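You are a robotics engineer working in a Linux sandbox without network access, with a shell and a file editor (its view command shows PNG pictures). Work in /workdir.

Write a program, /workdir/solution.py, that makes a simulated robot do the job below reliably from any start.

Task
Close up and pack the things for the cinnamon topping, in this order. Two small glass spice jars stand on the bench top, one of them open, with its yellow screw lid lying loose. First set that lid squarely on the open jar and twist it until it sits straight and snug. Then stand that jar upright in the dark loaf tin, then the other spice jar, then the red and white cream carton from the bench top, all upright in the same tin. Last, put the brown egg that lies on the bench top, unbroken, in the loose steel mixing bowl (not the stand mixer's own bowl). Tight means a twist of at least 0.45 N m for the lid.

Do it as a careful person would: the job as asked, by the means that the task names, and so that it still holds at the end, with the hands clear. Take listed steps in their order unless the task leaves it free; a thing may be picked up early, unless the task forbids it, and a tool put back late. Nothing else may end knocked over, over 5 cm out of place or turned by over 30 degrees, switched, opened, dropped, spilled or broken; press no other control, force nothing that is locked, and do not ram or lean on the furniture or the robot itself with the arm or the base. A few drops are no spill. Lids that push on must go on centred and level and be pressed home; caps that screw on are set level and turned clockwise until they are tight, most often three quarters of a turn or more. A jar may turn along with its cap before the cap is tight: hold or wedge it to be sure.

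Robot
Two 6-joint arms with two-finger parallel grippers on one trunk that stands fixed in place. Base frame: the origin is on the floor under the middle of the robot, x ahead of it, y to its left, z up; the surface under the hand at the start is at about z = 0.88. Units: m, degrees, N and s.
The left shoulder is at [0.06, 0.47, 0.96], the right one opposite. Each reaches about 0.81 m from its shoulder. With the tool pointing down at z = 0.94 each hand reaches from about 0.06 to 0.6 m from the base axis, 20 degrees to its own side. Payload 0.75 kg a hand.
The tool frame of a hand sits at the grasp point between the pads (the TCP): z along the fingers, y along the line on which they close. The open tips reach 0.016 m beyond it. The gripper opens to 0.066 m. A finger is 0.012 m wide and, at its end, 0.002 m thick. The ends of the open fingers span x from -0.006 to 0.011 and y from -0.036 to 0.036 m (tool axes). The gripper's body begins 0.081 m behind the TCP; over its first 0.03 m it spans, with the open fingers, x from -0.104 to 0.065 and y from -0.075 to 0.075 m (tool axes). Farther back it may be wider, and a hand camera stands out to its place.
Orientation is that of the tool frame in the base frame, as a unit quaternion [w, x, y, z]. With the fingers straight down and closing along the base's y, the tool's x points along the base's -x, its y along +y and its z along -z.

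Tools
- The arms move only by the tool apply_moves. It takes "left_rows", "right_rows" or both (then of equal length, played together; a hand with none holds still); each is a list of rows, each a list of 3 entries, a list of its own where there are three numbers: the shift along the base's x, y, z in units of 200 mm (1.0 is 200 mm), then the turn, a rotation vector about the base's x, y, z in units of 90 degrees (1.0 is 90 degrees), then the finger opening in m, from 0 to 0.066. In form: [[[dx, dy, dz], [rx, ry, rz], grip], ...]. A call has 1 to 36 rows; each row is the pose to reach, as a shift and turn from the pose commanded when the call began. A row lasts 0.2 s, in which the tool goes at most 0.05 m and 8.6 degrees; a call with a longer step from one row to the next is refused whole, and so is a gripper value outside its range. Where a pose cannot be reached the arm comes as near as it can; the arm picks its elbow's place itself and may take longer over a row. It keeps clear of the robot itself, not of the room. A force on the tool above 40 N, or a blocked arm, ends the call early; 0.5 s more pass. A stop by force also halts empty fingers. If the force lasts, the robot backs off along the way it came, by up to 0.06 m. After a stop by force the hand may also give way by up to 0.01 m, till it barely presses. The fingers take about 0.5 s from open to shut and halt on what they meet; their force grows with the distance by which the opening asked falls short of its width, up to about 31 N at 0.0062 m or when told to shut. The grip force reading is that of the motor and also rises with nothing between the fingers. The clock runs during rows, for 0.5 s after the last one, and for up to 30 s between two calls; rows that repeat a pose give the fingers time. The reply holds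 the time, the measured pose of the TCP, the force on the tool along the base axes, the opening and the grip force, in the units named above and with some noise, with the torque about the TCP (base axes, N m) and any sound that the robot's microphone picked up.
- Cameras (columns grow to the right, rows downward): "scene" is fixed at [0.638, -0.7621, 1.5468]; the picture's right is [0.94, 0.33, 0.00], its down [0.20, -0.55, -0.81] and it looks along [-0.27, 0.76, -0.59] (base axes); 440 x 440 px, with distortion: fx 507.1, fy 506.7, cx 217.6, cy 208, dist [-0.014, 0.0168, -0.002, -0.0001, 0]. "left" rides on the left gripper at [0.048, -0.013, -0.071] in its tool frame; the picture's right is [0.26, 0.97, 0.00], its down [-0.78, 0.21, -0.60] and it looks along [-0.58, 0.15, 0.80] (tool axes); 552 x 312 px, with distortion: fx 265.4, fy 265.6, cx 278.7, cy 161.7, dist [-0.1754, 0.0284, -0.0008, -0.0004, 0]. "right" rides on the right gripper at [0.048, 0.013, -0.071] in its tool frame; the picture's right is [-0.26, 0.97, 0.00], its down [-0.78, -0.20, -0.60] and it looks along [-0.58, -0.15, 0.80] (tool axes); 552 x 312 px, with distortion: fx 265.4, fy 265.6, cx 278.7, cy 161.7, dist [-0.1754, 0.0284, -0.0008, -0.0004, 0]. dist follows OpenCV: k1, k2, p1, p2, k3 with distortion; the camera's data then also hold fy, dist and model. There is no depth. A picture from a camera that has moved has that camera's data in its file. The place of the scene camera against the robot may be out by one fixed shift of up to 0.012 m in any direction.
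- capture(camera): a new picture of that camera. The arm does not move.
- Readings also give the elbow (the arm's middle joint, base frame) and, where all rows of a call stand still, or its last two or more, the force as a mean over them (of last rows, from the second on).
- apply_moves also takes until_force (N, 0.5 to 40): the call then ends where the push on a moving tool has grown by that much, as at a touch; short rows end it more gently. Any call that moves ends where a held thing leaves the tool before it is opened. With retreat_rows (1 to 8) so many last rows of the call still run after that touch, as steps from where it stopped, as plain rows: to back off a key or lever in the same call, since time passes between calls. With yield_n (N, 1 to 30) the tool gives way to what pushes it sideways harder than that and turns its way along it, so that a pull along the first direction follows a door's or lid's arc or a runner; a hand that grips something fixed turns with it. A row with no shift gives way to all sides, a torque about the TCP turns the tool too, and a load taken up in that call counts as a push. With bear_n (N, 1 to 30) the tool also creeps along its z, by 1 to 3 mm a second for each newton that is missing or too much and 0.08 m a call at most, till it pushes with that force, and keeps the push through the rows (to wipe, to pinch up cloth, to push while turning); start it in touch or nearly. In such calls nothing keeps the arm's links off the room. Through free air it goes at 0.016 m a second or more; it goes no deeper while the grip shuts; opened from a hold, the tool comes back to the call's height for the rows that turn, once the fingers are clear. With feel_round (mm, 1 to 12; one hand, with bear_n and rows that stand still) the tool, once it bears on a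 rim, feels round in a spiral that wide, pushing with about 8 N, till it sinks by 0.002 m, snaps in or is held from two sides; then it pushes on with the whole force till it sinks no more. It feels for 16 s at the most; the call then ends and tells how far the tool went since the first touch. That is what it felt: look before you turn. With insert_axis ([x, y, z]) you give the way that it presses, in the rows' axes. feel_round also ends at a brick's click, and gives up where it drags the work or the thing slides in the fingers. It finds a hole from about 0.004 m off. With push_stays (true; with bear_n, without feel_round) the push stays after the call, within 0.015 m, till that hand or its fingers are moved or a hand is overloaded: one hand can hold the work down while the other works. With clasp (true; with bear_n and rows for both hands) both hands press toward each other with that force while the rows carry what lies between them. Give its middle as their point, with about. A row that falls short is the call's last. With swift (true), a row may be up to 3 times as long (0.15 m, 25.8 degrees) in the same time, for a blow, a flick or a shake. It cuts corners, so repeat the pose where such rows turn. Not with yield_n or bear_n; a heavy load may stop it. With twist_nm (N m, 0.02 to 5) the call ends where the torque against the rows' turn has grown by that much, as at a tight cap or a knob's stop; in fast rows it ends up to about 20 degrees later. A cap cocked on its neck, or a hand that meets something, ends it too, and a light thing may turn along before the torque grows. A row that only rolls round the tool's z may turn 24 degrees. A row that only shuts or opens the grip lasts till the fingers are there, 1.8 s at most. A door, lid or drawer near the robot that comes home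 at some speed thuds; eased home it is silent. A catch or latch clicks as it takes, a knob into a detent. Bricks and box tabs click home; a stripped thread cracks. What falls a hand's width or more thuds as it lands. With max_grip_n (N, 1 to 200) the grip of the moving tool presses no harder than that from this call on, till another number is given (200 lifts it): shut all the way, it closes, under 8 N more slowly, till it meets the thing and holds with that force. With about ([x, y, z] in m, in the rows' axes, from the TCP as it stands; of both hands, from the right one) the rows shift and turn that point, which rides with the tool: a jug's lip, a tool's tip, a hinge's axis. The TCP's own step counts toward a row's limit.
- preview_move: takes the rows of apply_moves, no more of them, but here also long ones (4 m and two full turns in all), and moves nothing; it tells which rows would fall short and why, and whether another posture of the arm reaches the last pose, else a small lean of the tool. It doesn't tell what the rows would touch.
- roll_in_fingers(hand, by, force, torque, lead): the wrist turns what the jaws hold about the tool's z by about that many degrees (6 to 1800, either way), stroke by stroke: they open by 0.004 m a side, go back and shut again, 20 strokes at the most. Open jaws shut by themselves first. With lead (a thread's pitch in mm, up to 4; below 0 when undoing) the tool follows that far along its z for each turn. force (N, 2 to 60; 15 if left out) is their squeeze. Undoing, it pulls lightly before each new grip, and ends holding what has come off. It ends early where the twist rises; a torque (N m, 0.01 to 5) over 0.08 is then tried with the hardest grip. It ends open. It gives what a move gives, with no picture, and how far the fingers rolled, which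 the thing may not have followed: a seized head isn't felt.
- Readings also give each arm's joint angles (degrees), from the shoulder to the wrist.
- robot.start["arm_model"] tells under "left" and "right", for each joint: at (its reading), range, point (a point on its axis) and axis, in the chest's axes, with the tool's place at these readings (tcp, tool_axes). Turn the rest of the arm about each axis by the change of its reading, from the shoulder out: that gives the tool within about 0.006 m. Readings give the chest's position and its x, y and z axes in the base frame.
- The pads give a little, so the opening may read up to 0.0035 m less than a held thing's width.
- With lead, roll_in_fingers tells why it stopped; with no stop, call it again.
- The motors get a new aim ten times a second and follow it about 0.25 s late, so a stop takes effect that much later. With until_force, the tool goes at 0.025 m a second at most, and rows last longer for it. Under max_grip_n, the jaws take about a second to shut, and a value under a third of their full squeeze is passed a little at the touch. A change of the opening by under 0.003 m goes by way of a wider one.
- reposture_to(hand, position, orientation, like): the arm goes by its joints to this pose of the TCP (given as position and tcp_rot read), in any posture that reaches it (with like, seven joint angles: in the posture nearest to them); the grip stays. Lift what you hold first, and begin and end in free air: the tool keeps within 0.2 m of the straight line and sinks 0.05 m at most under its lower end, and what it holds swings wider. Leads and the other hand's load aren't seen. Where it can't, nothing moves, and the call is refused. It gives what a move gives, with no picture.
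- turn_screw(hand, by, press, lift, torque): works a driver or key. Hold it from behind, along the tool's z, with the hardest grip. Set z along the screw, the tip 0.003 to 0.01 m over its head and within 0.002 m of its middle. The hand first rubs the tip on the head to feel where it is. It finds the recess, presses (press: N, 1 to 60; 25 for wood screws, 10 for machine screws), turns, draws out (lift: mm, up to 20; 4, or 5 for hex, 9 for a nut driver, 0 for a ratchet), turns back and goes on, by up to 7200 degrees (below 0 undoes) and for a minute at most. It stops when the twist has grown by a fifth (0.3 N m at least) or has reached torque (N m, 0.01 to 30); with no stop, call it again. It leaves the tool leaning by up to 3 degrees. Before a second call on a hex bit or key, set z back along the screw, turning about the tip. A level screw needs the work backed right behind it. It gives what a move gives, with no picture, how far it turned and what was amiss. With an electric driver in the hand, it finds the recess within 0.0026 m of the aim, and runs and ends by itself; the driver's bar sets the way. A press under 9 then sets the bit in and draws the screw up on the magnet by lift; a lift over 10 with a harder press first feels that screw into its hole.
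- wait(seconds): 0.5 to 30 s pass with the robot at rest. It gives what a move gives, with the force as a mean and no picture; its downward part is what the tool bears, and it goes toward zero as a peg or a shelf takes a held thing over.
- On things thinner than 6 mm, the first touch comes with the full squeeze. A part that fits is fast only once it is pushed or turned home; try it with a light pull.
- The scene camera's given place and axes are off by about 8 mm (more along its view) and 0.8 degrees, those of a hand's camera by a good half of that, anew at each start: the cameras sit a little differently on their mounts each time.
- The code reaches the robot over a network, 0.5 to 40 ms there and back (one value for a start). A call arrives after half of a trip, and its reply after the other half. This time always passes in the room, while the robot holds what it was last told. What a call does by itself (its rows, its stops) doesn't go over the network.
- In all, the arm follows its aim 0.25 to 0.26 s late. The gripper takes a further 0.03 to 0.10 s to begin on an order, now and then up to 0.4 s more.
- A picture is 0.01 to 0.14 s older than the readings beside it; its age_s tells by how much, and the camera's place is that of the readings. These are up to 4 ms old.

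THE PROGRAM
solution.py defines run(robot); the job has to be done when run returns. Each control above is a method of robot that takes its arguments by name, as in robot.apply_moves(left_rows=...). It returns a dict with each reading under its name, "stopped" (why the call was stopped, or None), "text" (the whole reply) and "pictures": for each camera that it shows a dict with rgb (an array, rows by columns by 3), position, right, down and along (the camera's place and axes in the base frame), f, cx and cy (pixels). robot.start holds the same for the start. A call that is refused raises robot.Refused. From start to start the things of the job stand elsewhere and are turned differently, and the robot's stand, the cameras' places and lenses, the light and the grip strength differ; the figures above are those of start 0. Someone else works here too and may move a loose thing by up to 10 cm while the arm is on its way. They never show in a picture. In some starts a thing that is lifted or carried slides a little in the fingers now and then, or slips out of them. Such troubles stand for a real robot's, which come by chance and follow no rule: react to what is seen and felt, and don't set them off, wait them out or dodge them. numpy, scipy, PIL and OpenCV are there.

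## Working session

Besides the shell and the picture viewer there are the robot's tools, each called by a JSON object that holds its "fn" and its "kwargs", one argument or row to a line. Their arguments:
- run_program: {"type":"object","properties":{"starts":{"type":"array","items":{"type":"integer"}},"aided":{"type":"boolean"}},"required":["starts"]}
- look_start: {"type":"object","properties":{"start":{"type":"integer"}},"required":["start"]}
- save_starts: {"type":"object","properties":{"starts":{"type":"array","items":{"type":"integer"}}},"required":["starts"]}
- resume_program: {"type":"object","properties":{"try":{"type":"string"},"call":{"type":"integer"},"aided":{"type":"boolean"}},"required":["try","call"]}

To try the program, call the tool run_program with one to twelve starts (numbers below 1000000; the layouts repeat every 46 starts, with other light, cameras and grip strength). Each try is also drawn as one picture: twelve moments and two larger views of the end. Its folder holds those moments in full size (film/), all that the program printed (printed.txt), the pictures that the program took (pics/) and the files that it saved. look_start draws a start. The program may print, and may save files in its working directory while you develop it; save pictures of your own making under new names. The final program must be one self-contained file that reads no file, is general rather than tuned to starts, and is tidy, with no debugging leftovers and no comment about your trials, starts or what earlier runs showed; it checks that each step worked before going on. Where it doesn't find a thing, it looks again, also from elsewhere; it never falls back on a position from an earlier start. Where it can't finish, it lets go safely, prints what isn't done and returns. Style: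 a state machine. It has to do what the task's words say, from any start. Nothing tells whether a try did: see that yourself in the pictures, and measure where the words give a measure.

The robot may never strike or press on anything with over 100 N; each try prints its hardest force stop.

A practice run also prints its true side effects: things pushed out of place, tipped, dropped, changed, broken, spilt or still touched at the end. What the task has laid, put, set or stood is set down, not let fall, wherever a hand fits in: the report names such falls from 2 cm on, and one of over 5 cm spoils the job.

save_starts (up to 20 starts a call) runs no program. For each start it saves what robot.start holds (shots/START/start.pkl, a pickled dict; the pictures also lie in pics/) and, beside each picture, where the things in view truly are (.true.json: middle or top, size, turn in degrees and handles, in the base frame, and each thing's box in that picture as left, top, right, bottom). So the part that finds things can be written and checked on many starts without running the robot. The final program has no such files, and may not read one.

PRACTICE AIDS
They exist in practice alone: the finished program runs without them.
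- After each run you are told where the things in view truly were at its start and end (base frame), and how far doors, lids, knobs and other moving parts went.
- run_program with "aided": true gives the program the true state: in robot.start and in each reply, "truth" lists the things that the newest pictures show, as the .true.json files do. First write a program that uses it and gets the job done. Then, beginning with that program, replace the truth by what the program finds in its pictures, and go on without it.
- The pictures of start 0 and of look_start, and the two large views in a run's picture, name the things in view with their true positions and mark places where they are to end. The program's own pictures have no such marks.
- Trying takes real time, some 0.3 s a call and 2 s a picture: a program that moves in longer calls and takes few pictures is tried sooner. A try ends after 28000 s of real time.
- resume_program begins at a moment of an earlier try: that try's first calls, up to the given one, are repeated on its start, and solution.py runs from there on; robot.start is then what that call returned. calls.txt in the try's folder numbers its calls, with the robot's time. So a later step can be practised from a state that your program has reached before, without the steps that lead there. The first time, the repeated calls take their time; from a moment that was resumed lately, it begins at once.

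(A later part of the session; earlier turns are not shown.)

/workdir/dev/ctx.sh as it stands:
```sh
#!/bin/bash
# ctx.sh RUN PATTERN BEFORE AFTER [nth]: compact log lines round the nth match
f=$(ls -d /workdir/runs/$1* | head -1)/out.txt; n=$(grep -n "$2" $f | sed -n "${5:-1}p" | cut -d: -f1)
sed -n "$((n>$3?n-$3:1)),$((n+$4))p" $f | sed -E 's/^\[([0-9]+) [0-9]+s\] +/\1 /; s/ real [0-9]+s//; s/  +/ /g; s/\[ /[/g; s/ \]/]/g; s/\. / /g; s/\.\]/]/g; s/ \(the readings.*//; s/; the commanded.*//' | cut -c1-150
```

```bash
cd /workdir; dev/ctx.sh 025_start26 "INJECT \['bowl" 8 330 1 | grep -v '^[0-9]* [lr] \[' | head -75
```

```text
358 sight egg [358] d [-1.3 0.2 -0.9] [0.4487 -0.3153 0.8805] tilt0 s0.59 
362 grip r 0.0 w 0.0411 7.9 [0.4495 -0.3177 0.9045] 
363 INJECT ['bowl'] [-0.032 -0.061 0]
363 == carry_egg egg
364 truth egg [0.456, -0.314, 0.915] -161.0 92
364 load egg [364] w 0.0411 slid(tool) [-0.2 1.1 -0.4] [0 -5.3 -0] [0.4495 -0.3132 0.8956] tilt5 s0.61 
367 truth egg [0.604, -0.302, 1.016] 101.0 75
367 load egg [367] w 0.0411 slid(tool) [0.7 -0.4 -0.4] [-0 2.5 0] [0.6048 -0.3013 0.9982] tilt20 s0.56 
368 stays bowl False [367, 368] 0.39 mark 0.0
368 SEARCH bowl True
371 truth egg [0.279, -0.374, 1.174] 134.0 58
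373 truth egg [0.343, -0.179, 1.168] 53.0 62
375 truth egg [0.43, -0.369, 1.154] 100.0 72
377 truth egg [0.484, -0.562, 1.169] 142.0 62
379 truth egg [0.281, -0.379, 1.167] 93.0 59
379 stays bowl False [373, 375, 377] 0.15 mark 0.0
379 find bowl 5 NOT FOUND
398 truth egg [0.207, -0.261, 1.266] 49.0 88
400 truth egg [0.247, -0.069, 1.176] 96.0 78
402 truth egg [0.316, -0.21, 1.147] 177.0 85
403 find bowl 16 NOT FOUND
403 !! Setback in carry_egg: the bowl cannot be found
403 == recover egg
403 == carry_egg egg
404 truth egg [0.28, -0.375, 1.165] 134.0 60
404 load egg [404] w 0.0411 slid(tool) [0 0.3 -0] [-0 -1 -0] [0.2798 -0.366 1.1509] tilt36 s0.64 
405 stays bowl False [404] 0.19 mark 0.0
405 SEARCH bowl False
409 truth egg [0.343, -0.176, 1.17] 52.0 62
415 stays bowl False [409, 411, 413] 0.15 mark 0.0
415 find bowl 5 NOT FOUND
417 truth egg [0.605, -0.302, 1.019] 87.0 75
417 load egg [417] w 0.0411 slid(tool) [0.4 -0.6 -0.5] [0 2 -0] [0.6055 -0.3023 1.0018] tilt19 s0.52 
418 stays bowl False [417, 418] 0.33 mark 0.0
418 SEARCH bowl True
421 truth egg [0.28, -0.374, 1.169] 133.0 59
425 truth egg [0.43, -0.371, 1.156] 100.0 72
429 stays bowl False [423, 425, 427] 0.14 mark 0.0
429 find bowl 5 NOT FOUND
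435 truth egg [0.278, -0.376, 1.164] 93.0 59
454 truth egg [0.209, -0.222, 1.247] 20.0 87
456 truth egg [0.498, -0.228, 1.165] 40.0 91
458 truth egg [0.247, -0.029, 1.151] 65.0 73
460 truth egg [0.324, -0.162, 1.14] 95.0 110
462 truth egg [0.317, -0.169, 1.124] 146.0 84
463 find bowl 21 NOT FOUND
463 !! Setback in carry_egg: the bowl cannot be found
463 == recover egg
463 == carry_egg egg
464 truth egg [0.278, -0.375, 1.167] 134.0 60
464 load egg [464] w 0.0411 slid(tool) [0.3 0.3 0.5] [-0 -0.6 0] [0.2779 -0.3674 1.1529] tilt35 s0.64 
465 stays bowl False [464] 0.20 mark 0.0
465 SEARCH bowl False
475 truth egg [0.278, -0.38, 1.166] 94.0 59
475 stays bowl False [469, 471, 473] 0.15 mark 0.0
475 find bowl 5 NOT FOUND
477 truth egg [0.606, -0.299, 1.017] 86.0 75
477 load egg [477] w 0.0411 slid(tool) [0.1 -0.3 0.3] [-0 -0.5 0] [0.6076 -0.2992 0.9995] tilt20 s0.54 
478 track bowl [477, 478] d [1 6 -4] 0.36 wide [-7 18 -0] 0.35
483 grip r 0.055099999999999996 w 0.0507 0.0 [0.601 -0.3035 0.917] 
484 == review egg
485 truth egg [0.621, -0.294, 1.017] 105.0 107
485 truth steel mixing bowl [0.626, -0.258, 1.058] -59.0 55
487 truth egg [0.283, -0.373, 1.166] 79.0 74
487 truth steel mixing bowl [0.276, -0.334, 1.206] -41.0 60
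488 track bowl [488] d [-7 -7 -4] 0.35 wide [-30 -19 -0] 0.37
488 stays other jar False [488] 0.05 mark 0.0
488 SEARCH other jar False
496 truth egg [0.281, -0.373, 1.164] 79.0 75
496 truth steel mixing bowl [0.274, -0.334, 1.203] -41.0 58
498 truth egg [0.318, -0.182, 1.164] 116.0 76
498 truth steel mixing bowl [0.289, -0.154, 1.203] -5.0 57
500 truth egg [0.279, -0.369, 1.16] 111.0 65
500 truth steel mixing bowl [0.245, -0.347, 1.199] 0.0 64
500 stays other jar True [492, 494, 498] 0.58 mark 0.79
```

View /workdir/runs/025_start26/film.png

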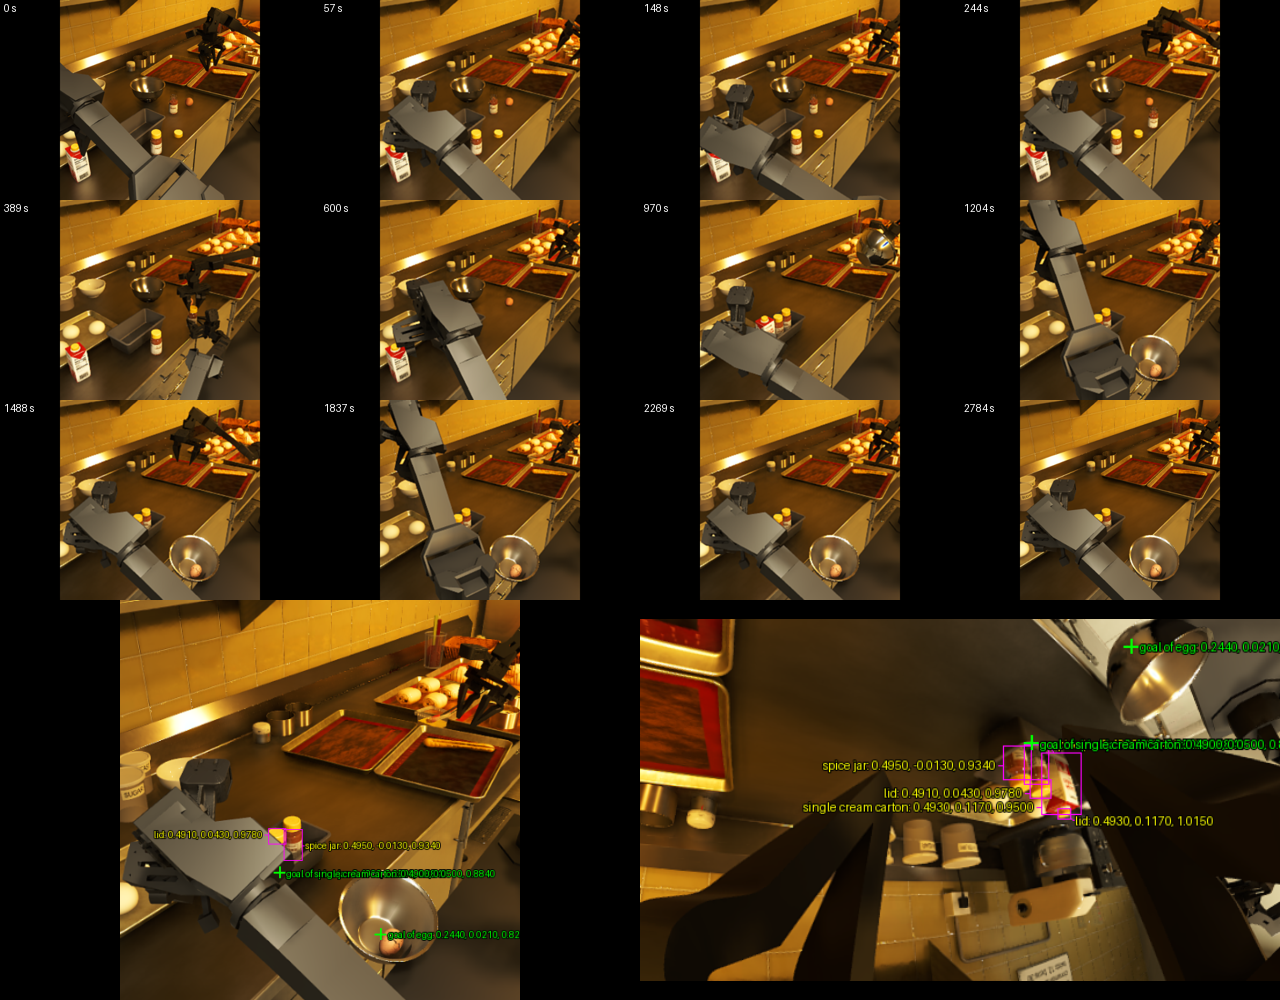

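```bash
cd /workdir && ls && wc -l src/*.py && cat dev/b.sh && cat src/p8_job.py
```

```text
a.png
dev
m1.png
m2.png
pics
runs
shots
solution.py
src
start0
  291 src/p1_base.py
   71 src/p2_calib.py
  108 src/p3_shapes.py
  194 src/p4_vision.py
  140 src/p5_hand.py
  410 src/p6_plan.py
  171 src/p7_scout.py
  438 src/p8_job.py
 1823 total
#!/bin/bash
# b.sh: build the program with recorder and spy;  b.sh final: without
cd /workdir
if [ "$1" = final ]; then cat src/p[1-9]*.py > solution.py; else cat src/p[1-9]*.py dev/rec.py dev/spy.py $1 > solution.py; fi
python3 -c "import solution" && python3 -m pyflakes solution.py 2>/dev/null | head


# ---------------------------------------------------------------------------------------------
# The job as a state machine: each state returns the next one
# ---------------------------------------------------------------------------------------------

Errand = collections.namedtuple("Errand", "name goals destination")


class Job(Scout):
    PATIENCE = 20
    # Torque readings, which hold about 0.08 N m of the wrist's own friction, and degrees of turn.
    SNUG, ENOUGH, TIGHT, FIRM = 0.4, 0.53, 0.58, 0.68
    LEAST_TURN, MOST_TURN = 100, 800

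    def __init__(self, robot):
        super().__init__(robot)
        self.refusal = robot.Refused
        self.holder, self.turner = self.hands
        self.overview, self.surveyed, self.bowl_home = [], False, None
        self.turned, self.tight = None, False
        self.hand, self.errand, self.transfer = self.turner, None, None
        self.attempts = collections.Counter()

    def run(self):
        state = self.survey
        while state:
            try:
                state = state()
            except (Setback, self.refusal) as trouble:
                print(f"Setback in {state.__name__}: {trouble}")
                self.attempts["recovery"] += 1
                state = self.recover if self.attempts["recovery"] <= self.PATIENCE else self.give_up
        print("Not done: " + "; ".join(self.steps_left()) if self.steps_left() else "The job is done.")

    def is_in(self, name, vessel):
        return name in self.things and vessel in self.things and self.things[vessel].holds(self.things[name])

    def packed(self, name):
        return self.is_in(name, "tin") and self.things[name].upright()

    def steps_left(self):
        return ([] if self.tight else ["screw the lid on tight"]) + [
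            f"stand the {name} in the tin" for name in TIN_SLOTS if not self.packed(name)
        ] + ([] if self.is_in("egg", "bowl") else ["put the egg in the bowl"])

    # ----- States: looking and deciding -----

    def survey(self):
        """Calibrate the arms, then find the bench and everything on it."""
        views = self.overview = self.overview + self.tour()
        if calibrate([hand.arm for hand in self.hands], views) < 150:
            raise Setback("too little is seen to calibrate the arms")
        self.things.clear()
        for name in SHAPES:
            self.find(name, views, nearby=False)
        missing = [name for name in SHAPES if name not in self.things]
        if missing:
            raise Setback("not seen: " + ", ".join(missing))
        self.room.bench = np.median([thing.foot() for thing in self.things.values()])
        self.things.update({name: self.room.resting(name) for name in self.things})
        self.room.edge, self.surveyed = Plan(views, self.room.bench).front_edge(), True
        return self.choose

    def review(self):
        """Stand back and see how things stand after a step."""
        views = [self.look(self.hand)]
        for hand in sorted(self.hands, key=lambda hand: -hand.pose()[2, 3]):
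            self.park(hand, self.things[self.errand.name].middle())
        views += [self.look(hand) for hand in self.hands]
        showing = self.in_view(self.errand.name, views)
        if showing:
            self.sight(self.errand.name, showing)
        self.track(views, self.errand.name)
        return self.choose

    def choose(self):
        """Take up the first step that is still open."""
        if not self.tight:
            return self.choose_capping()
        for name in TIN_SLOTS:
            if not self.packed(name):
                return self.begin(Errand(name, lambda: tin_goals(self.room, name), "tin"))
        if not self.is_in("egg", "bowl"):
            return self.choose_egg()
        if self.bowl_home is not None and norm(self.things["bowl"].pose[:3, 3] - self.bowl_home) > 0.04:
            return self.begin(Errand("bowl", self.bowl_back_goals, None))
        return None

    def choose_capping(self):
        """From when the lid is seen on the neck, it and the jar count as one thing."""
        jar = self.things["open jar"]
        if self.turned is not None and "lid" in self.things and self.room.lid_on_jar():
            jar.shape = LIDDED_JAR
            del self.things["lid"]
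        if not jar.upright() or capping_costs(self.room, self.holder, self.turner, jar.pose[None, :3, 3])[0] > 14:
            return self.begin(Errand("open jar", lambda: capping_goals(self.room, self.holder, self.turner), None))
        return self.begin(Errand("lid", self.neck_goals, "open jar")) if "lid" in self.things else self.hold_jar

    def choose_egg(self):
        """A bowl that is too far off, or in the egg's way, is slid nearer first and slid back afterward."""
        room, hand, bowl = self.room, self.turner, self.things["bowl"]
        in_reach = plan_egg_release(room, hand, 0.006 * UP, bowl)[2] < 8
        if (in_reach and np.isfinite(pick_costs(room, hand, "egg").min())) or self.attempts["bowl"] > 3:
            return self.begin(Errand("egg", None, "bowl"))
        near_goals = bowl_near_goals(room, hand)
        if near_goals[1].min() > 25 and not self.attempts["egg"]:
            return self.begin(self.aside("egg"))
        if self.bowl_home is None:
            self.bowl_home = bowl.pose[:3, 3].copy()
        return self.begin(Errand("bowl", lambda: near_goals, None))

    def begin(self, errand):
        """Plan how to pick a thing so that it can be brought to its goal."""
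        self.errand = errand
        self.attempts[errand.name] += 1
        if self.attempts[errand.name] > 8:
            return self.give_up
        if errand.goals:
            self.transfer = plan_transfer(self.room, self.hands, errand.name, *errand.goals())
        else:
            costs = pick_costs(self.room, self.turner, errand.name)
            self.transfer = Transfer(costs.min(), self.turner, GRIPS[EGG].poses[costs.argmin()])
        if not self.transfer or np.isinf(self.transfer.cost):
            self.errand = self.aside(errand.name)
            self.transfer = plan_transfer(self.room, self.hands, errand.name, *self.errand.goals())
        if not self.transfer:
            raise Setback(f"there is no way to move the {errand.name}")
        self.hand, self.attempts["carry"] = self.transfer.hand, 0
        return self.find_neck if self.errand.destination == "open jar" else self.pick

    def aside(self, name):
        return Errand(name, lambda: bench_goals(self.room, self.hands, name), None)

    def neck_goals(self):
        return standing_goals(self.room, "lid", [self.room.seat()[:3, 3]], [0.0], skip=["open jar"])

    def bowl_back_goals(self):
        place = self.things["bowl"].pose[:3, 3]
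        left_over = np.array([0.0, 0.01, 0.02, 0.03])
        return bowl_goals(self.room, self.bowl_home + left_over[:, None] * unit(place - self.bowl_home), 100 * left_over)

    # ----- States: moving a thing -----

    def close_on(self, hand, name, tool, grip, stand_off):
        """Go in along the fingers to a grasp and shut them."""
        hand.settle(backed(tool, stand_off), 0.003)
        if not hand.approach(tool, tool[:3, 2], 0.0015):
            hand.move(backed(tool, stand_off))
            raise Setback(f"the fingers met something on the way to the {name}")
        hand.set_grip(0.0, max_grip_n=grip.force)
        thing, tool = self.things[name], hand.pose()
        if not grip.fits(hand.width()):
            hand.set_grip(grip.before)
            hand.move(backed(tool, stand_off))
            raise Setback(f"the fingers missed the {name}")
        if not thing.shape.hollow:
            thing.pose = shifted(thing.pose, tool[:3, 1] * ((tool[:3, 3] - thing.middle()) @ tool[:3, 1]))
        hand.load, hand.grasp = name, np.linalg.inv(thing.pose) @ tool

    def find_neck(self):
        """Measure the jar from where its lid is to be put on, as the lid will hide the neck then."""
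        hand, planned = self.hand, self.things["open jar"].middle()
        hand.grip = GRIPS[LID].before
        self.swing(hand, shifted(self.transfer.goal @ self.transfer.grasp, 0.025 * UP))
        if not self.sight("open jar", [self.look(hand)]):
            self.search("open jar")
        return self.pick if norm(self.things["open jar"].middle() - planned) < 0.012 else self.choose

    def pick(self):
        hand, name, grasp = self.hand, self.errand.name, self.transfer.grasp
        grip, planned = GRIPS[self.things[name].shape], self.things[name].middle()
        hand.grip = grip.before
        self.park(self.other(hand), self.things[self.errand.destination or name].middle())
        self.swing(hand, backed(self.things[name].pose @ grasp, grip.stand_off))
        if not self.sight(name, [self.look(hand)]):
            self.search(name)
            return self.choose
        if norm(self.things[name].middle() - planned) > 0.012:
            return self.choose
        self.close_on(hand, name, self.things[name].pose @ grasp, grip, grip.stand_off)
        if name == "bowl":
            return self.slide
        hand.aloft = True
        hand.move(self.transfer.way[0] if self.transfer.way else shifted(hand.pose(), 0.015 * UP), step=0.015)
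        return self.carry if self.errand.goals else self.carry_egg

    def check_load(self):
        hand = self.hand
        if not GRIPS[self.things[hand.load].shape].fits(hand.width()):
            raise Setback(f"the {hand.load} has left the fingers")
        own, destination = self.look(hand), self.errand.destination
        self.track_load(hand, [own])
        over = destination and norm((self.things[destination].middle() - hand.pose()[:3, 3])[:2]) < 0.1
        jar = self.things["open jar"]
        self.track([own, self.look(self.other(hand))], destination if over else None)
        if destination == "open jar" and self.things["open jar"] is not jar:
            raise Setback("the jar has to be measured again")

    def carry(self):
        """Bring the held thing over its goal, which is planned anew from each look."""
        hand = self.hand
        for _ in range(5):
            self.check_load()
            self.transfer = plan_transfer(self.room, [hand], hand.load, *self.errand.goals(), hand.grasp)
            if not self.transfer:
                raise Setback(f"there is no way to bring the {hand.load} to its place")
            shift, rotation = difference(self.transfer.way[-1], hand.pose())
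            if norm(shift) < 0.015 and norm(rotation) < 0.3:
                return self.set_down
            hand.move(*self.transfer.way, step=0.02)
        raise Setback(f"the {hand.load} does not come to rest over its place")

    def lower(self, end):
        """Lower the held thing to about this pose, until it is borne. Returns whether the way was free."""
        hand = self.hand
        if not hand.approach(shifted(end, 0.018 * UP), -UP, 0.001 if hand.load == "lid" else 0.002):
            return False
        for depth in np.arange(0.003, 0.02, 0.005):
            level = hand.pose()[2, 3]
            hand.move(shifted(end, -depth * UP), step=0.006, free=False)
            if hand.pose()[2, 3] > max(level - 0.003, end[2, 3] - depth + 0.004):
                break
        return True

    def let_go(self, hand):
        """Take the load off the arm and open the fingers just clear of the thing."""
        hand.relax()
        hand.aloft = False
        if hand.load:
            self.things[hand.load].pose, hand.load = hand.pose() @ np.linalg.inv(hand.grasp), None
        hand.set_grip(np.clip(hand.width() + 0.014, hand.grip, OPEN), max_grip_n=200.0)

    def withdraw(self, hand):
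        """Take the open fingers off the thing: upward as far as the arm reaches, or back if they lie level."""
        tool = hand.pose()
        goals = [shifted(tool, 0.075 * UP), backed(shifted(tool, 0.045 * UP), 0.035), backed(tool, HOLD_BACK)]
        for goal in goals if tool[2, 2] < -0.3 else goals[::-1]:
            if hand.joint_path([goal]) is not None:
                hand.move(goal, step=0.015)
                break

    def set_down(self):
        hand, name, above = self.hand, self.errand.name, self.transfer.way[-1]
        hand.settle(above, 0.003)
        if not self.lower(self.transfer.goal @ hand.grasp):
            hand.move(above)
            raise Setback(f"the {name} met something on the way down")
        if self.errand.destination == "open jar" and hand.pose()[2, 3] > (self.transfer.goal @ hand.grasp)[2, 3] + 0.005:
            hand.move(above)
            raise Setback("the lid does not go down on the neck")
        self.let_go(hand)
        self.things[name].pose = self.transfer.goal
        if self.errand.destination == "open jar":
            self.turned = 0.0
        self.withdraw(hand)
        return self.review

    def slide(self):
        """Slide the bowl along the bench by its rim."""
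        hand = self.hand
        end = at_level(self.transfer.goal @ hand.grasp, hand.pose()[2, 3])
        hand.move(end, step=0.008)
        shift = difference(self.transfer.goal, self.things["bowl"].pose)[0]
        for name in self.room.within("bowl")[1:]:
            self.things[name].pose = shifted(self.things[name].pose, shift)
        self.let_go(hand)
        self.things["bowl"].pose = self.transfer.goal
        hand.move(backed(hand.pose(), 0.05), step=0.015)
        return self.review

    def carry_egg(self):
        """Bring the egg over the bowl, look again, and put it on the bottom."""
        hand = self.hand
        for _ in range(2):
            self.check_load()
            egg_in_tool = apply(np.linalg.inv(hand.grasp), EGG.middle)
            end, drop, cost = plan_egg_release(self.room, hand, egg_in_tool, self.things["bowl"])
            if np.isinf(cost):
                raise Setback("the bowl is out of reach")
            self.swing(hand, hand.arm.forward(hand.arm.postures(end)[0] + 0.2 * RISE))
        above, level = hand.pose()[2, 3], end[2, 3]
        hand.dip(level + 0.015)
        if hand.pose()[2, 3] > level + 0.028:
            hand.dip(above)
            raise Setback("the hand met the bowl")
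        hand.dip(level - 0.004 - drop, free=False)
        self.let_go(hand)
        self.things["egg"].pose = make_pose(self.things["bowl"].pose[:3, 3] + FLOOR * UP)
        hand.dip(above)
        return self.review

    # ----- States: screwing the lid on -----

    def hold_jar(self):
        """Grip the jar from the side, so that it cannot turn with its lid."""
        hand = self.hand = self.holder
        self.errand = Errand("open jar", None, None)
        self.attempts["hold"] += 1
        if self.attempts["hold"] > 6:
            return self.give_up
        hand.grip, jar = OPEN, self.things["open jar"].pose
        tool = hold_options(self.room, hand, jar[None, :3, 3])[0][0]
        self.swing(hand, backed(tool, HOLD_BACK))
        if not self.sight("open jar", [self.look(hand)]):
            raise Setback("the jar is not where it was")
        tool = shifted(tool, difference(self.things["open jar"].pose, jar)[0])
        self.close_on(hand, "open jar", tool, JAR_GRIP, HOLD_BACK)
        hand.relax()
        return self.tighten

    def torque(self):
        return self.readings[self.turner.name + "_wrist_torque"][2]

    def spin(self, degrees, step, **options):
        """Turn the last joint of the turning hand; clockwise from above is positive."""
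        hand, angles = self.turner, np.linspace(0.0, np.radians(degrees), int(abs(degrees) / step) + 1)[1:]
        return hand.play([hand.aim + [0.0, 0.0, 0.0, 0.0, 0.0, angle] for angle in angles], **options)

    def twist(self):
        """Turn the gripped lid as far as the wrist goes. Returns whether it came to sit snug."""
        while self.turner.read_angles()[5] < np.radians(110):
            before = self.turner.read_angles()[5]
            stopped = self.spin(45, 3, twist_nm=self.SNUG)
            self.turned += np.degrees(self.turner.read_angles()[5] - before)
            if "torque" in (stopped or "") or self.torque() > self.SNUG:
                return True
            if stopped:
                raise Setback(f"the twist was stopped: {stopped}")
        return False

    def firm_up(self):
        """Turn on in small steps until the lid is firm or the jar turns along. Returns the highest torque."""
        peak = 0.0
        for _ in range(10):
            self.spin(2.5, 2.5)
            peak = max(peak, self.torque())
            if peak > self.FIRM:
                break
        return peak

    def grip_lid(self):
        """Grip the lid from above, with the wrist wound back, and press it lightly on the neck."""
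        hand, grip = self.turner, GRIPS[LID]
        hand.grip = grip.before
        axes = np.array([tool_axes(heading, 0) for heading in AROUND])
        tools = make_pose(self.room.seat()[:3, 3] + LID_HOLD * UP, axes)
        first = np.abs(hand.arm.postures(tools)[0][:, 5] + np.radians(145)).argmin()
        self.swing(hand, backed(tools[first], 0.04))
        if not self.sight("open jar", [self.look(hand)]):
            raise Setback("the lid is not seen on the jar")
        self.close_on(hand, "open jar", make_pose(self.room.seat()[:3, 3] + LID_HOLD * UP, axes[first]), grip, 0.04)
        hand.move(shifted(hand.pose(), -0.008 * UP), free=False)

    def tighten(self):
        """One stroke on the lid. A lid that binds at once is cocked; one that never binds is off the thread."""
        self.grip_lid()
        snug = self.twist()
        if snug and self.turned < self.LEAST_TURN:
            self.spin(-self.turned, 3)
        elif snug:
            self.attempts["firm up"] += 1
            self.tight = self.firm_up() > (self.TIGHT if self.attempts["firm up"] < 3 else self.ENOUGH)
        jar, self.turner.load = self.things["open jar"], None
        jar.pose[:2, 3], jar.shape = self.turner.pose()[:2, 3], JAR if self.tight else LIDDED_JAR
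        self.holder.grasp = np.linalg.inv(jar.pose) @ self.holder.pose()
        self.let_go(self.turner)
        self.withdraw(self.turner)
        if self.tight:
            return self.release_jar
        if self.attempts["firm up"] > 4:
            return self.give_up
        if self.turned < self.LEAST_TURN or (self.turned > self.MOST_TURN and not snug):
            self.turned = None
            raise Setback("the lid does not run on its thread")
        return self.tighten

    def release_jar(self):
        """Leave the jar standing well on the bench."""
        hand, jar = self.holder, self.things["open jar"]
        self.park(self.turner)
        inward = np.array([self.room.edge + 0.036 - jar.pose[0, 3], 0.0, 0.0])
        free = self.room.gaps(shifted(jar.pose, inward), JAR.skin, ["open jar"], False).min() > 0.01
        if inward[0] > 0.005 and free and hand.joint_path([shifted(hand.pose(), inward)]) is not None:
            hand.move(shifted(hand.pose(), inward), step=0.005)
        hand.grip = OPEN
        self.let_go(hand)
        self.withdraw(hand)
        return self.review

    # ----- States: after a setback -----

    def carrying(self, hand):
        return hand.aloft and GRIPS[self.things[hand.load].shape].fits(hand.width())

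    def put_down(self, hand):
        """Lower what the hand carries until something bears it."""
        while self.carrying(hand):
            level = hand.pose()[2, 3]
            hand.move(shifted(hand.pose(), -0.015 * UP), step=0.006, free=False)
            hand.aloft = hand.pose()[2, 3] < level - 0.004

    def get_clear(self, hand):
        name = hand.load
        if not hand.grip:
            self.let_go(hand)
        if name:
            self.things[name] = self.room.resting(name)
        if hand.pose()[2, 3] < self.room.bench + 0.2:
            self.withdraw(hand)

    def recover(self):
        """Go on with a thing that is still held, or put it aside; else get clear and look again."""
        if not self.surveyed:
            return self.survey if self.tours < 3 else self.give_up
        if self.carrying(self.hand):
            self.attempts["carry"] += 1
            if self.attempts["carry"] > 2 or self.hand.load == "lid":
                self.errand = self.aside(self.hand.load)
            if self.attempts["carry"] < 6:
                return self.carry if self.errand.goals else self.carry_egg
            self.put_down(self.hand)
        for hand in (self.turner, self.holder):
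            self.get_clear(hand)
        if self.things["open jar"].shape is LIDDED_JAR:
            self.things["open jar"].shape, self.things["lid"] = OPEN_JAR, Thing(LID, self.room.seat())
        return self.review

    def give_up(self):
        """Put down what is held and take the hands away."""
        for hand in (self.turner, self.holder):
            for step in (self.put_down, self.get_clear, self.park):
                with contextlib.suppress(Setback, self.refusal):
                    step(hand)


def run(robot):
    Job(robot).run()
```

```bash
cd /workdir && cat src/p7_scout.py
```

```text
# ---------------------------------------------------------------------------------------------
# Keeping track of the things
# ---------------------------------------------------------------------------------------------

SHAPES = {"tin": TIN, "bowl": BOWL, "carton": CARTON, "other jar": JAR, "lid": LID, "open jar": OPEN_JAR, "egg": EGG}
MIDDLE = np.array([0.42, 0.0, BENCH])

# Poses (x, y, z, heading, lean, roll) that show the whole bench and work every joint.
TOUR = {"left": [(0.20, 0.51, 1.18, 5, 30, 75), (0.26, 0.37, 1.17, -20, 30, 85), (0.27, 0.29, 1.16, -70, -5, 0),
                 (0.21, 0.30, 1.14, -55, 35, -50), (0.34, 0.31, 1.29, -70, 40, -80), (0.45, 0.14, 1.21, -50, 35, -45),
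                 (0.27, 0.18, 1.20, -30, 35, 0), (0.20, 0.07, 1.24, -50, 40, 0), (0.21, 0.07, 1.17, -50, 20, 0),
                 (0.18, 0.02, 1.10, -15, 20, -45), (0.24, 0.08, 1.18, 10, 20, 0)],
        "right": [(0.18, -0.24, 1.25, 25, 35, 80), (0.50, -0.24, 1.16, -20, 30, 35), (0.47, -0.25, 1.17, 50, 25, 85),
                  (0.47, -0.20, 1.25, 5, 40, 0), (0.43, -0.12, 1.19, 10, 35, 0), (0.42, -0.14, 1.11, -25, 5, 0),
                  (0.22, -0.05, 1.16, 10, 25, 15), (0.30, -0.18, 1.14, -15, -15, -30),
                  (0.29, -0.19, 1.13, 10, 25, -65), (0.42, -0.19, 1.18, 60, 10, -40), (0.30, -0.19, 1.24, 35, 15, 0)]}


class Scout:
    """Moves the hands through free air and keeps the picture of the room up to date."""

    SEEN, FOUND = 0.38, 0.48

    def __init__(self, robot):
        self.readings = dict(robot.start)
        self.hands = [Hand(robot, name, self.readings) for name in HANDS]
        self.room = Room()
        self.things = self.room.things
        self.tours, self.false_alarms = 0, collections.Counter()

    def other(self, hand):
        return self.hands[1 - self.hands.index(hand)]

    def look(self, hand):
        view, other = hand.look(), self.other(hand)
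        view.other_hand = [carried(other.pose(), spheres) for spheres in (finger_spheres(other.width()), BODY_SPHERES)]
        return view

    def travel(self, hand, goal):
        spheres = loaded_spheres(self.things[hand.load].shape, hand.grasp) if hand.load else gripper_spheres(OPEN)
        path = plan_swing(self.room, hand, goal, spheres, self.other(hand), [hand.load])
        if path is None:
            raise Setback(f"the {hand.name} hand has no free way")
        hand.run(path)
        if hand.load:
            self.things[hand.load].pose = hand.pose() @ np.linalg.inv(hand.grasp)

    def park(self, hand, target=None):
        """Take a free hand out of the way, facing the target if there is one."""
        goal = lookout(hand, MIDDLE if target is None else target)
        shift, rotation = difference(goal, hand.pose())
        if hand.free() and (norm(shift) > 0.02 or (target is not None and norm(rotation) > 0.15)):
            self.travel(hand, goal)

    def swing(self, hand, goal):
        self.park(self.other(hand))
        self.travel(hand, goal)

    def look_from(self, poses_of):
        """Pictures by each free hand from those poses, listed by the given function, that it can get to."""
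        views = []
        for hand in filter(Hand.free, self.hands):
            for pose in poses_of(hand):
                with contextlib.suppress(Setback):
                    self.swing(hand, pose)
                    views.append(self.look(hand))
            self.park(hand)
        return views

    def tour(self):
        """Pictures of the whole bench, taken from other places each time."""
        aside = np.array([(0, 0, 0, 0, 0, 0), (0.02, -0.02, 0.02, 15, -10, 0), (0.02, 0.02, 0, -15, -5, 0)])[self.tours % 3]
        self.tours += 1
        return self.look_from(lambda hand: [make_pose(row[:3], tool_axes(*row[3:])) for row in TOUR[hand.name] + aside])

    def in_view(self, name, views):
        thing, others = self.things[name], self.room.others(name)
        points = apply(thing.pose, thing.shape.skin[:, :3])
        points = points[points[:, 2] > thing.middle()[2]]
        return [view for view in views if norm(thing.middle() - view.position) < 0.75
                and view.shows(view.project(points), view.hidden(thing, others)).mean() > 0.7]

    def refit(self, name, views, shift=0.012):
        thing = self.room.resting(name)
        degrees = 800 * shift if thing.shape.symmetry or not thing.upright() else 0.0
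        rounds = (1.0, 0.3, 0.08) if shift < 0.02 else (1.0, 0.4, 0.15, 0.04)
        return fit(thing, views, bench_moves(shift, degrees, 0.003), self.room.others(name), rounds)

    def marked(self, name, views, aside=0.0):
        """How much more of a thing's colour shows where it should than round about."""
        thing = self.things[name]
        if not thing.shape.mark:
            return 0.0
        colour, height, radius = thing.shape.mark

        def share(view, size):
            pixels = view.project(apply(thing.pose, height * UP) + aside + ring(size * radius, 0.0, 12))
            shown = view.shows(pixels, view.fingers)
            return sample(view.colours[colour], pixels[None])[0] @ shown / max(shown.sum(), 4)

        return np.median([share(view, 0.5) - share(view, 2.4) for view in views])

    def confirms(self, name, views, seen, lenient=True):
        """Whether a fit near a thing's place shows it there. Each needless search for it lowers the bar."""
        least = seen.shape.chance - 0.06 * lenient * self.false_alarms[name]
        return (seen.score + 0.3 * self.marked(name, views) > least
                and seen.score > self.refit(name, views, 0.03).score - 0.15)

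    def sight(self, name, views):
        """Measure anew where a thing is, near its last place. Returns whether it is seen there."""
        seen = self.refit(name, views)
        there = self.confirms(name, views, seen)
        if there and seen.score > self.SEEN:
            self.things[name] = seen
        return there

    def stays(self, name, views, lenient=True):
        """Whether the views show a thing in its place. What lies in the bowl may have rolled a little."""
        if name in self.room.within("bowl")[1:]:
            if max(self.marked(name, views, aside) for aside in [0.0, *ring(0.02, 0.0, 8)]) > 0.4:
                return True
        return self.confirms(name, views, self.refit(name, views, 0.007), lenient)

    def find(self, name, views, nearby=True):
        """Look for a thing in the views, near its last place or all over the bench. Returns whether it is found."""
        known = self.things.get(name)
        shape = known.shape if known else SHAPES[name]
        plan = Plan(views, self.room.bench, *((known.middle()[:2], (0.26, 0.26)) if nearby else ()))
        found = [plan.find(shape, self.room.others(name), rest, 0.005) for rest in shape.rests()]
        if known:
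            found.append(self.refit(name, views))
        if known and name == "lid":
            found.append(fit(Thing(LID, self.room.seat()), views, bench_moves(0.012, 0.0, 0.003)))
        best = max(filter(None, found), key=lambda thing: thing.score, default=None)
        if best and best.score > self.FOUND:
            self.things[name] = best
        return self.things.get(name) is not known

    def search(self, name, needed=True):
        """Find a thing that may not be where it was, from several sides and then from all over."""
        target = self.things[name].middle()
        views = self.look_from(lambda hand: viewpoints(self.room, hand, target) + [lookout(hand, target)])
        showing = self.in_view(name, views)
        if showing and self.stays(name, showing, lenient=False):
            self.sight(name, showing)
        elif not self.find(name, views) and needed and not self.find(name, views + self.tour(), False):
            raise Setback(f"the {name} cannot be found")
        self.false_alarms[name] += norm(self.things[name].middle() - target) < 0.012

    def track(self, views, needed=None):
        """Check that the things in view are still in their places, and search for those that are not."""
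        for name in [name for name in self.things if name not in [hand.load for hand in self.hands]]:
            showing = self.in_view(name, views)
            if (showing or name == needed) and not self.stays(name, showing or views):
                self.search(name, name == needed)

    def track_load(self, hand, views):
        """See how the held thing sits in the fingers, in which it may have slid or turned."""
        tool, thing = hand.pose(), self.things[hand.load]
        thing.pose = tool @ np.linalg.inv(hand.grasp)
        x, y, z = tool[:3, :3].T
        still = np.zeros(3)
        moves = np.array([np.r_[0.004 * x, still], np.r_[0.003 * y, still], np.r_[0.005 * z, still],
                          np.r_[still, 0.1 * y]])
        starts = [Thing(thing.shape, shifted(thing.pose, -slide * UP)) for slide in np.arange(0.0, 0.04, 0.009)]
        fits = [fit(start, views, moves, self.room.others(hand.load), (1.0, 0.5, 0.2, 0.08)) for start in starts]
        best = max(fits, key=lambda seen: seen.score + 0.06 * (seen is fits[0]))
        if best.score > self.SEEN:
            self.things[hand.load], hand.grasp = best, np.linalg.inv(best.pose) @ tool
```

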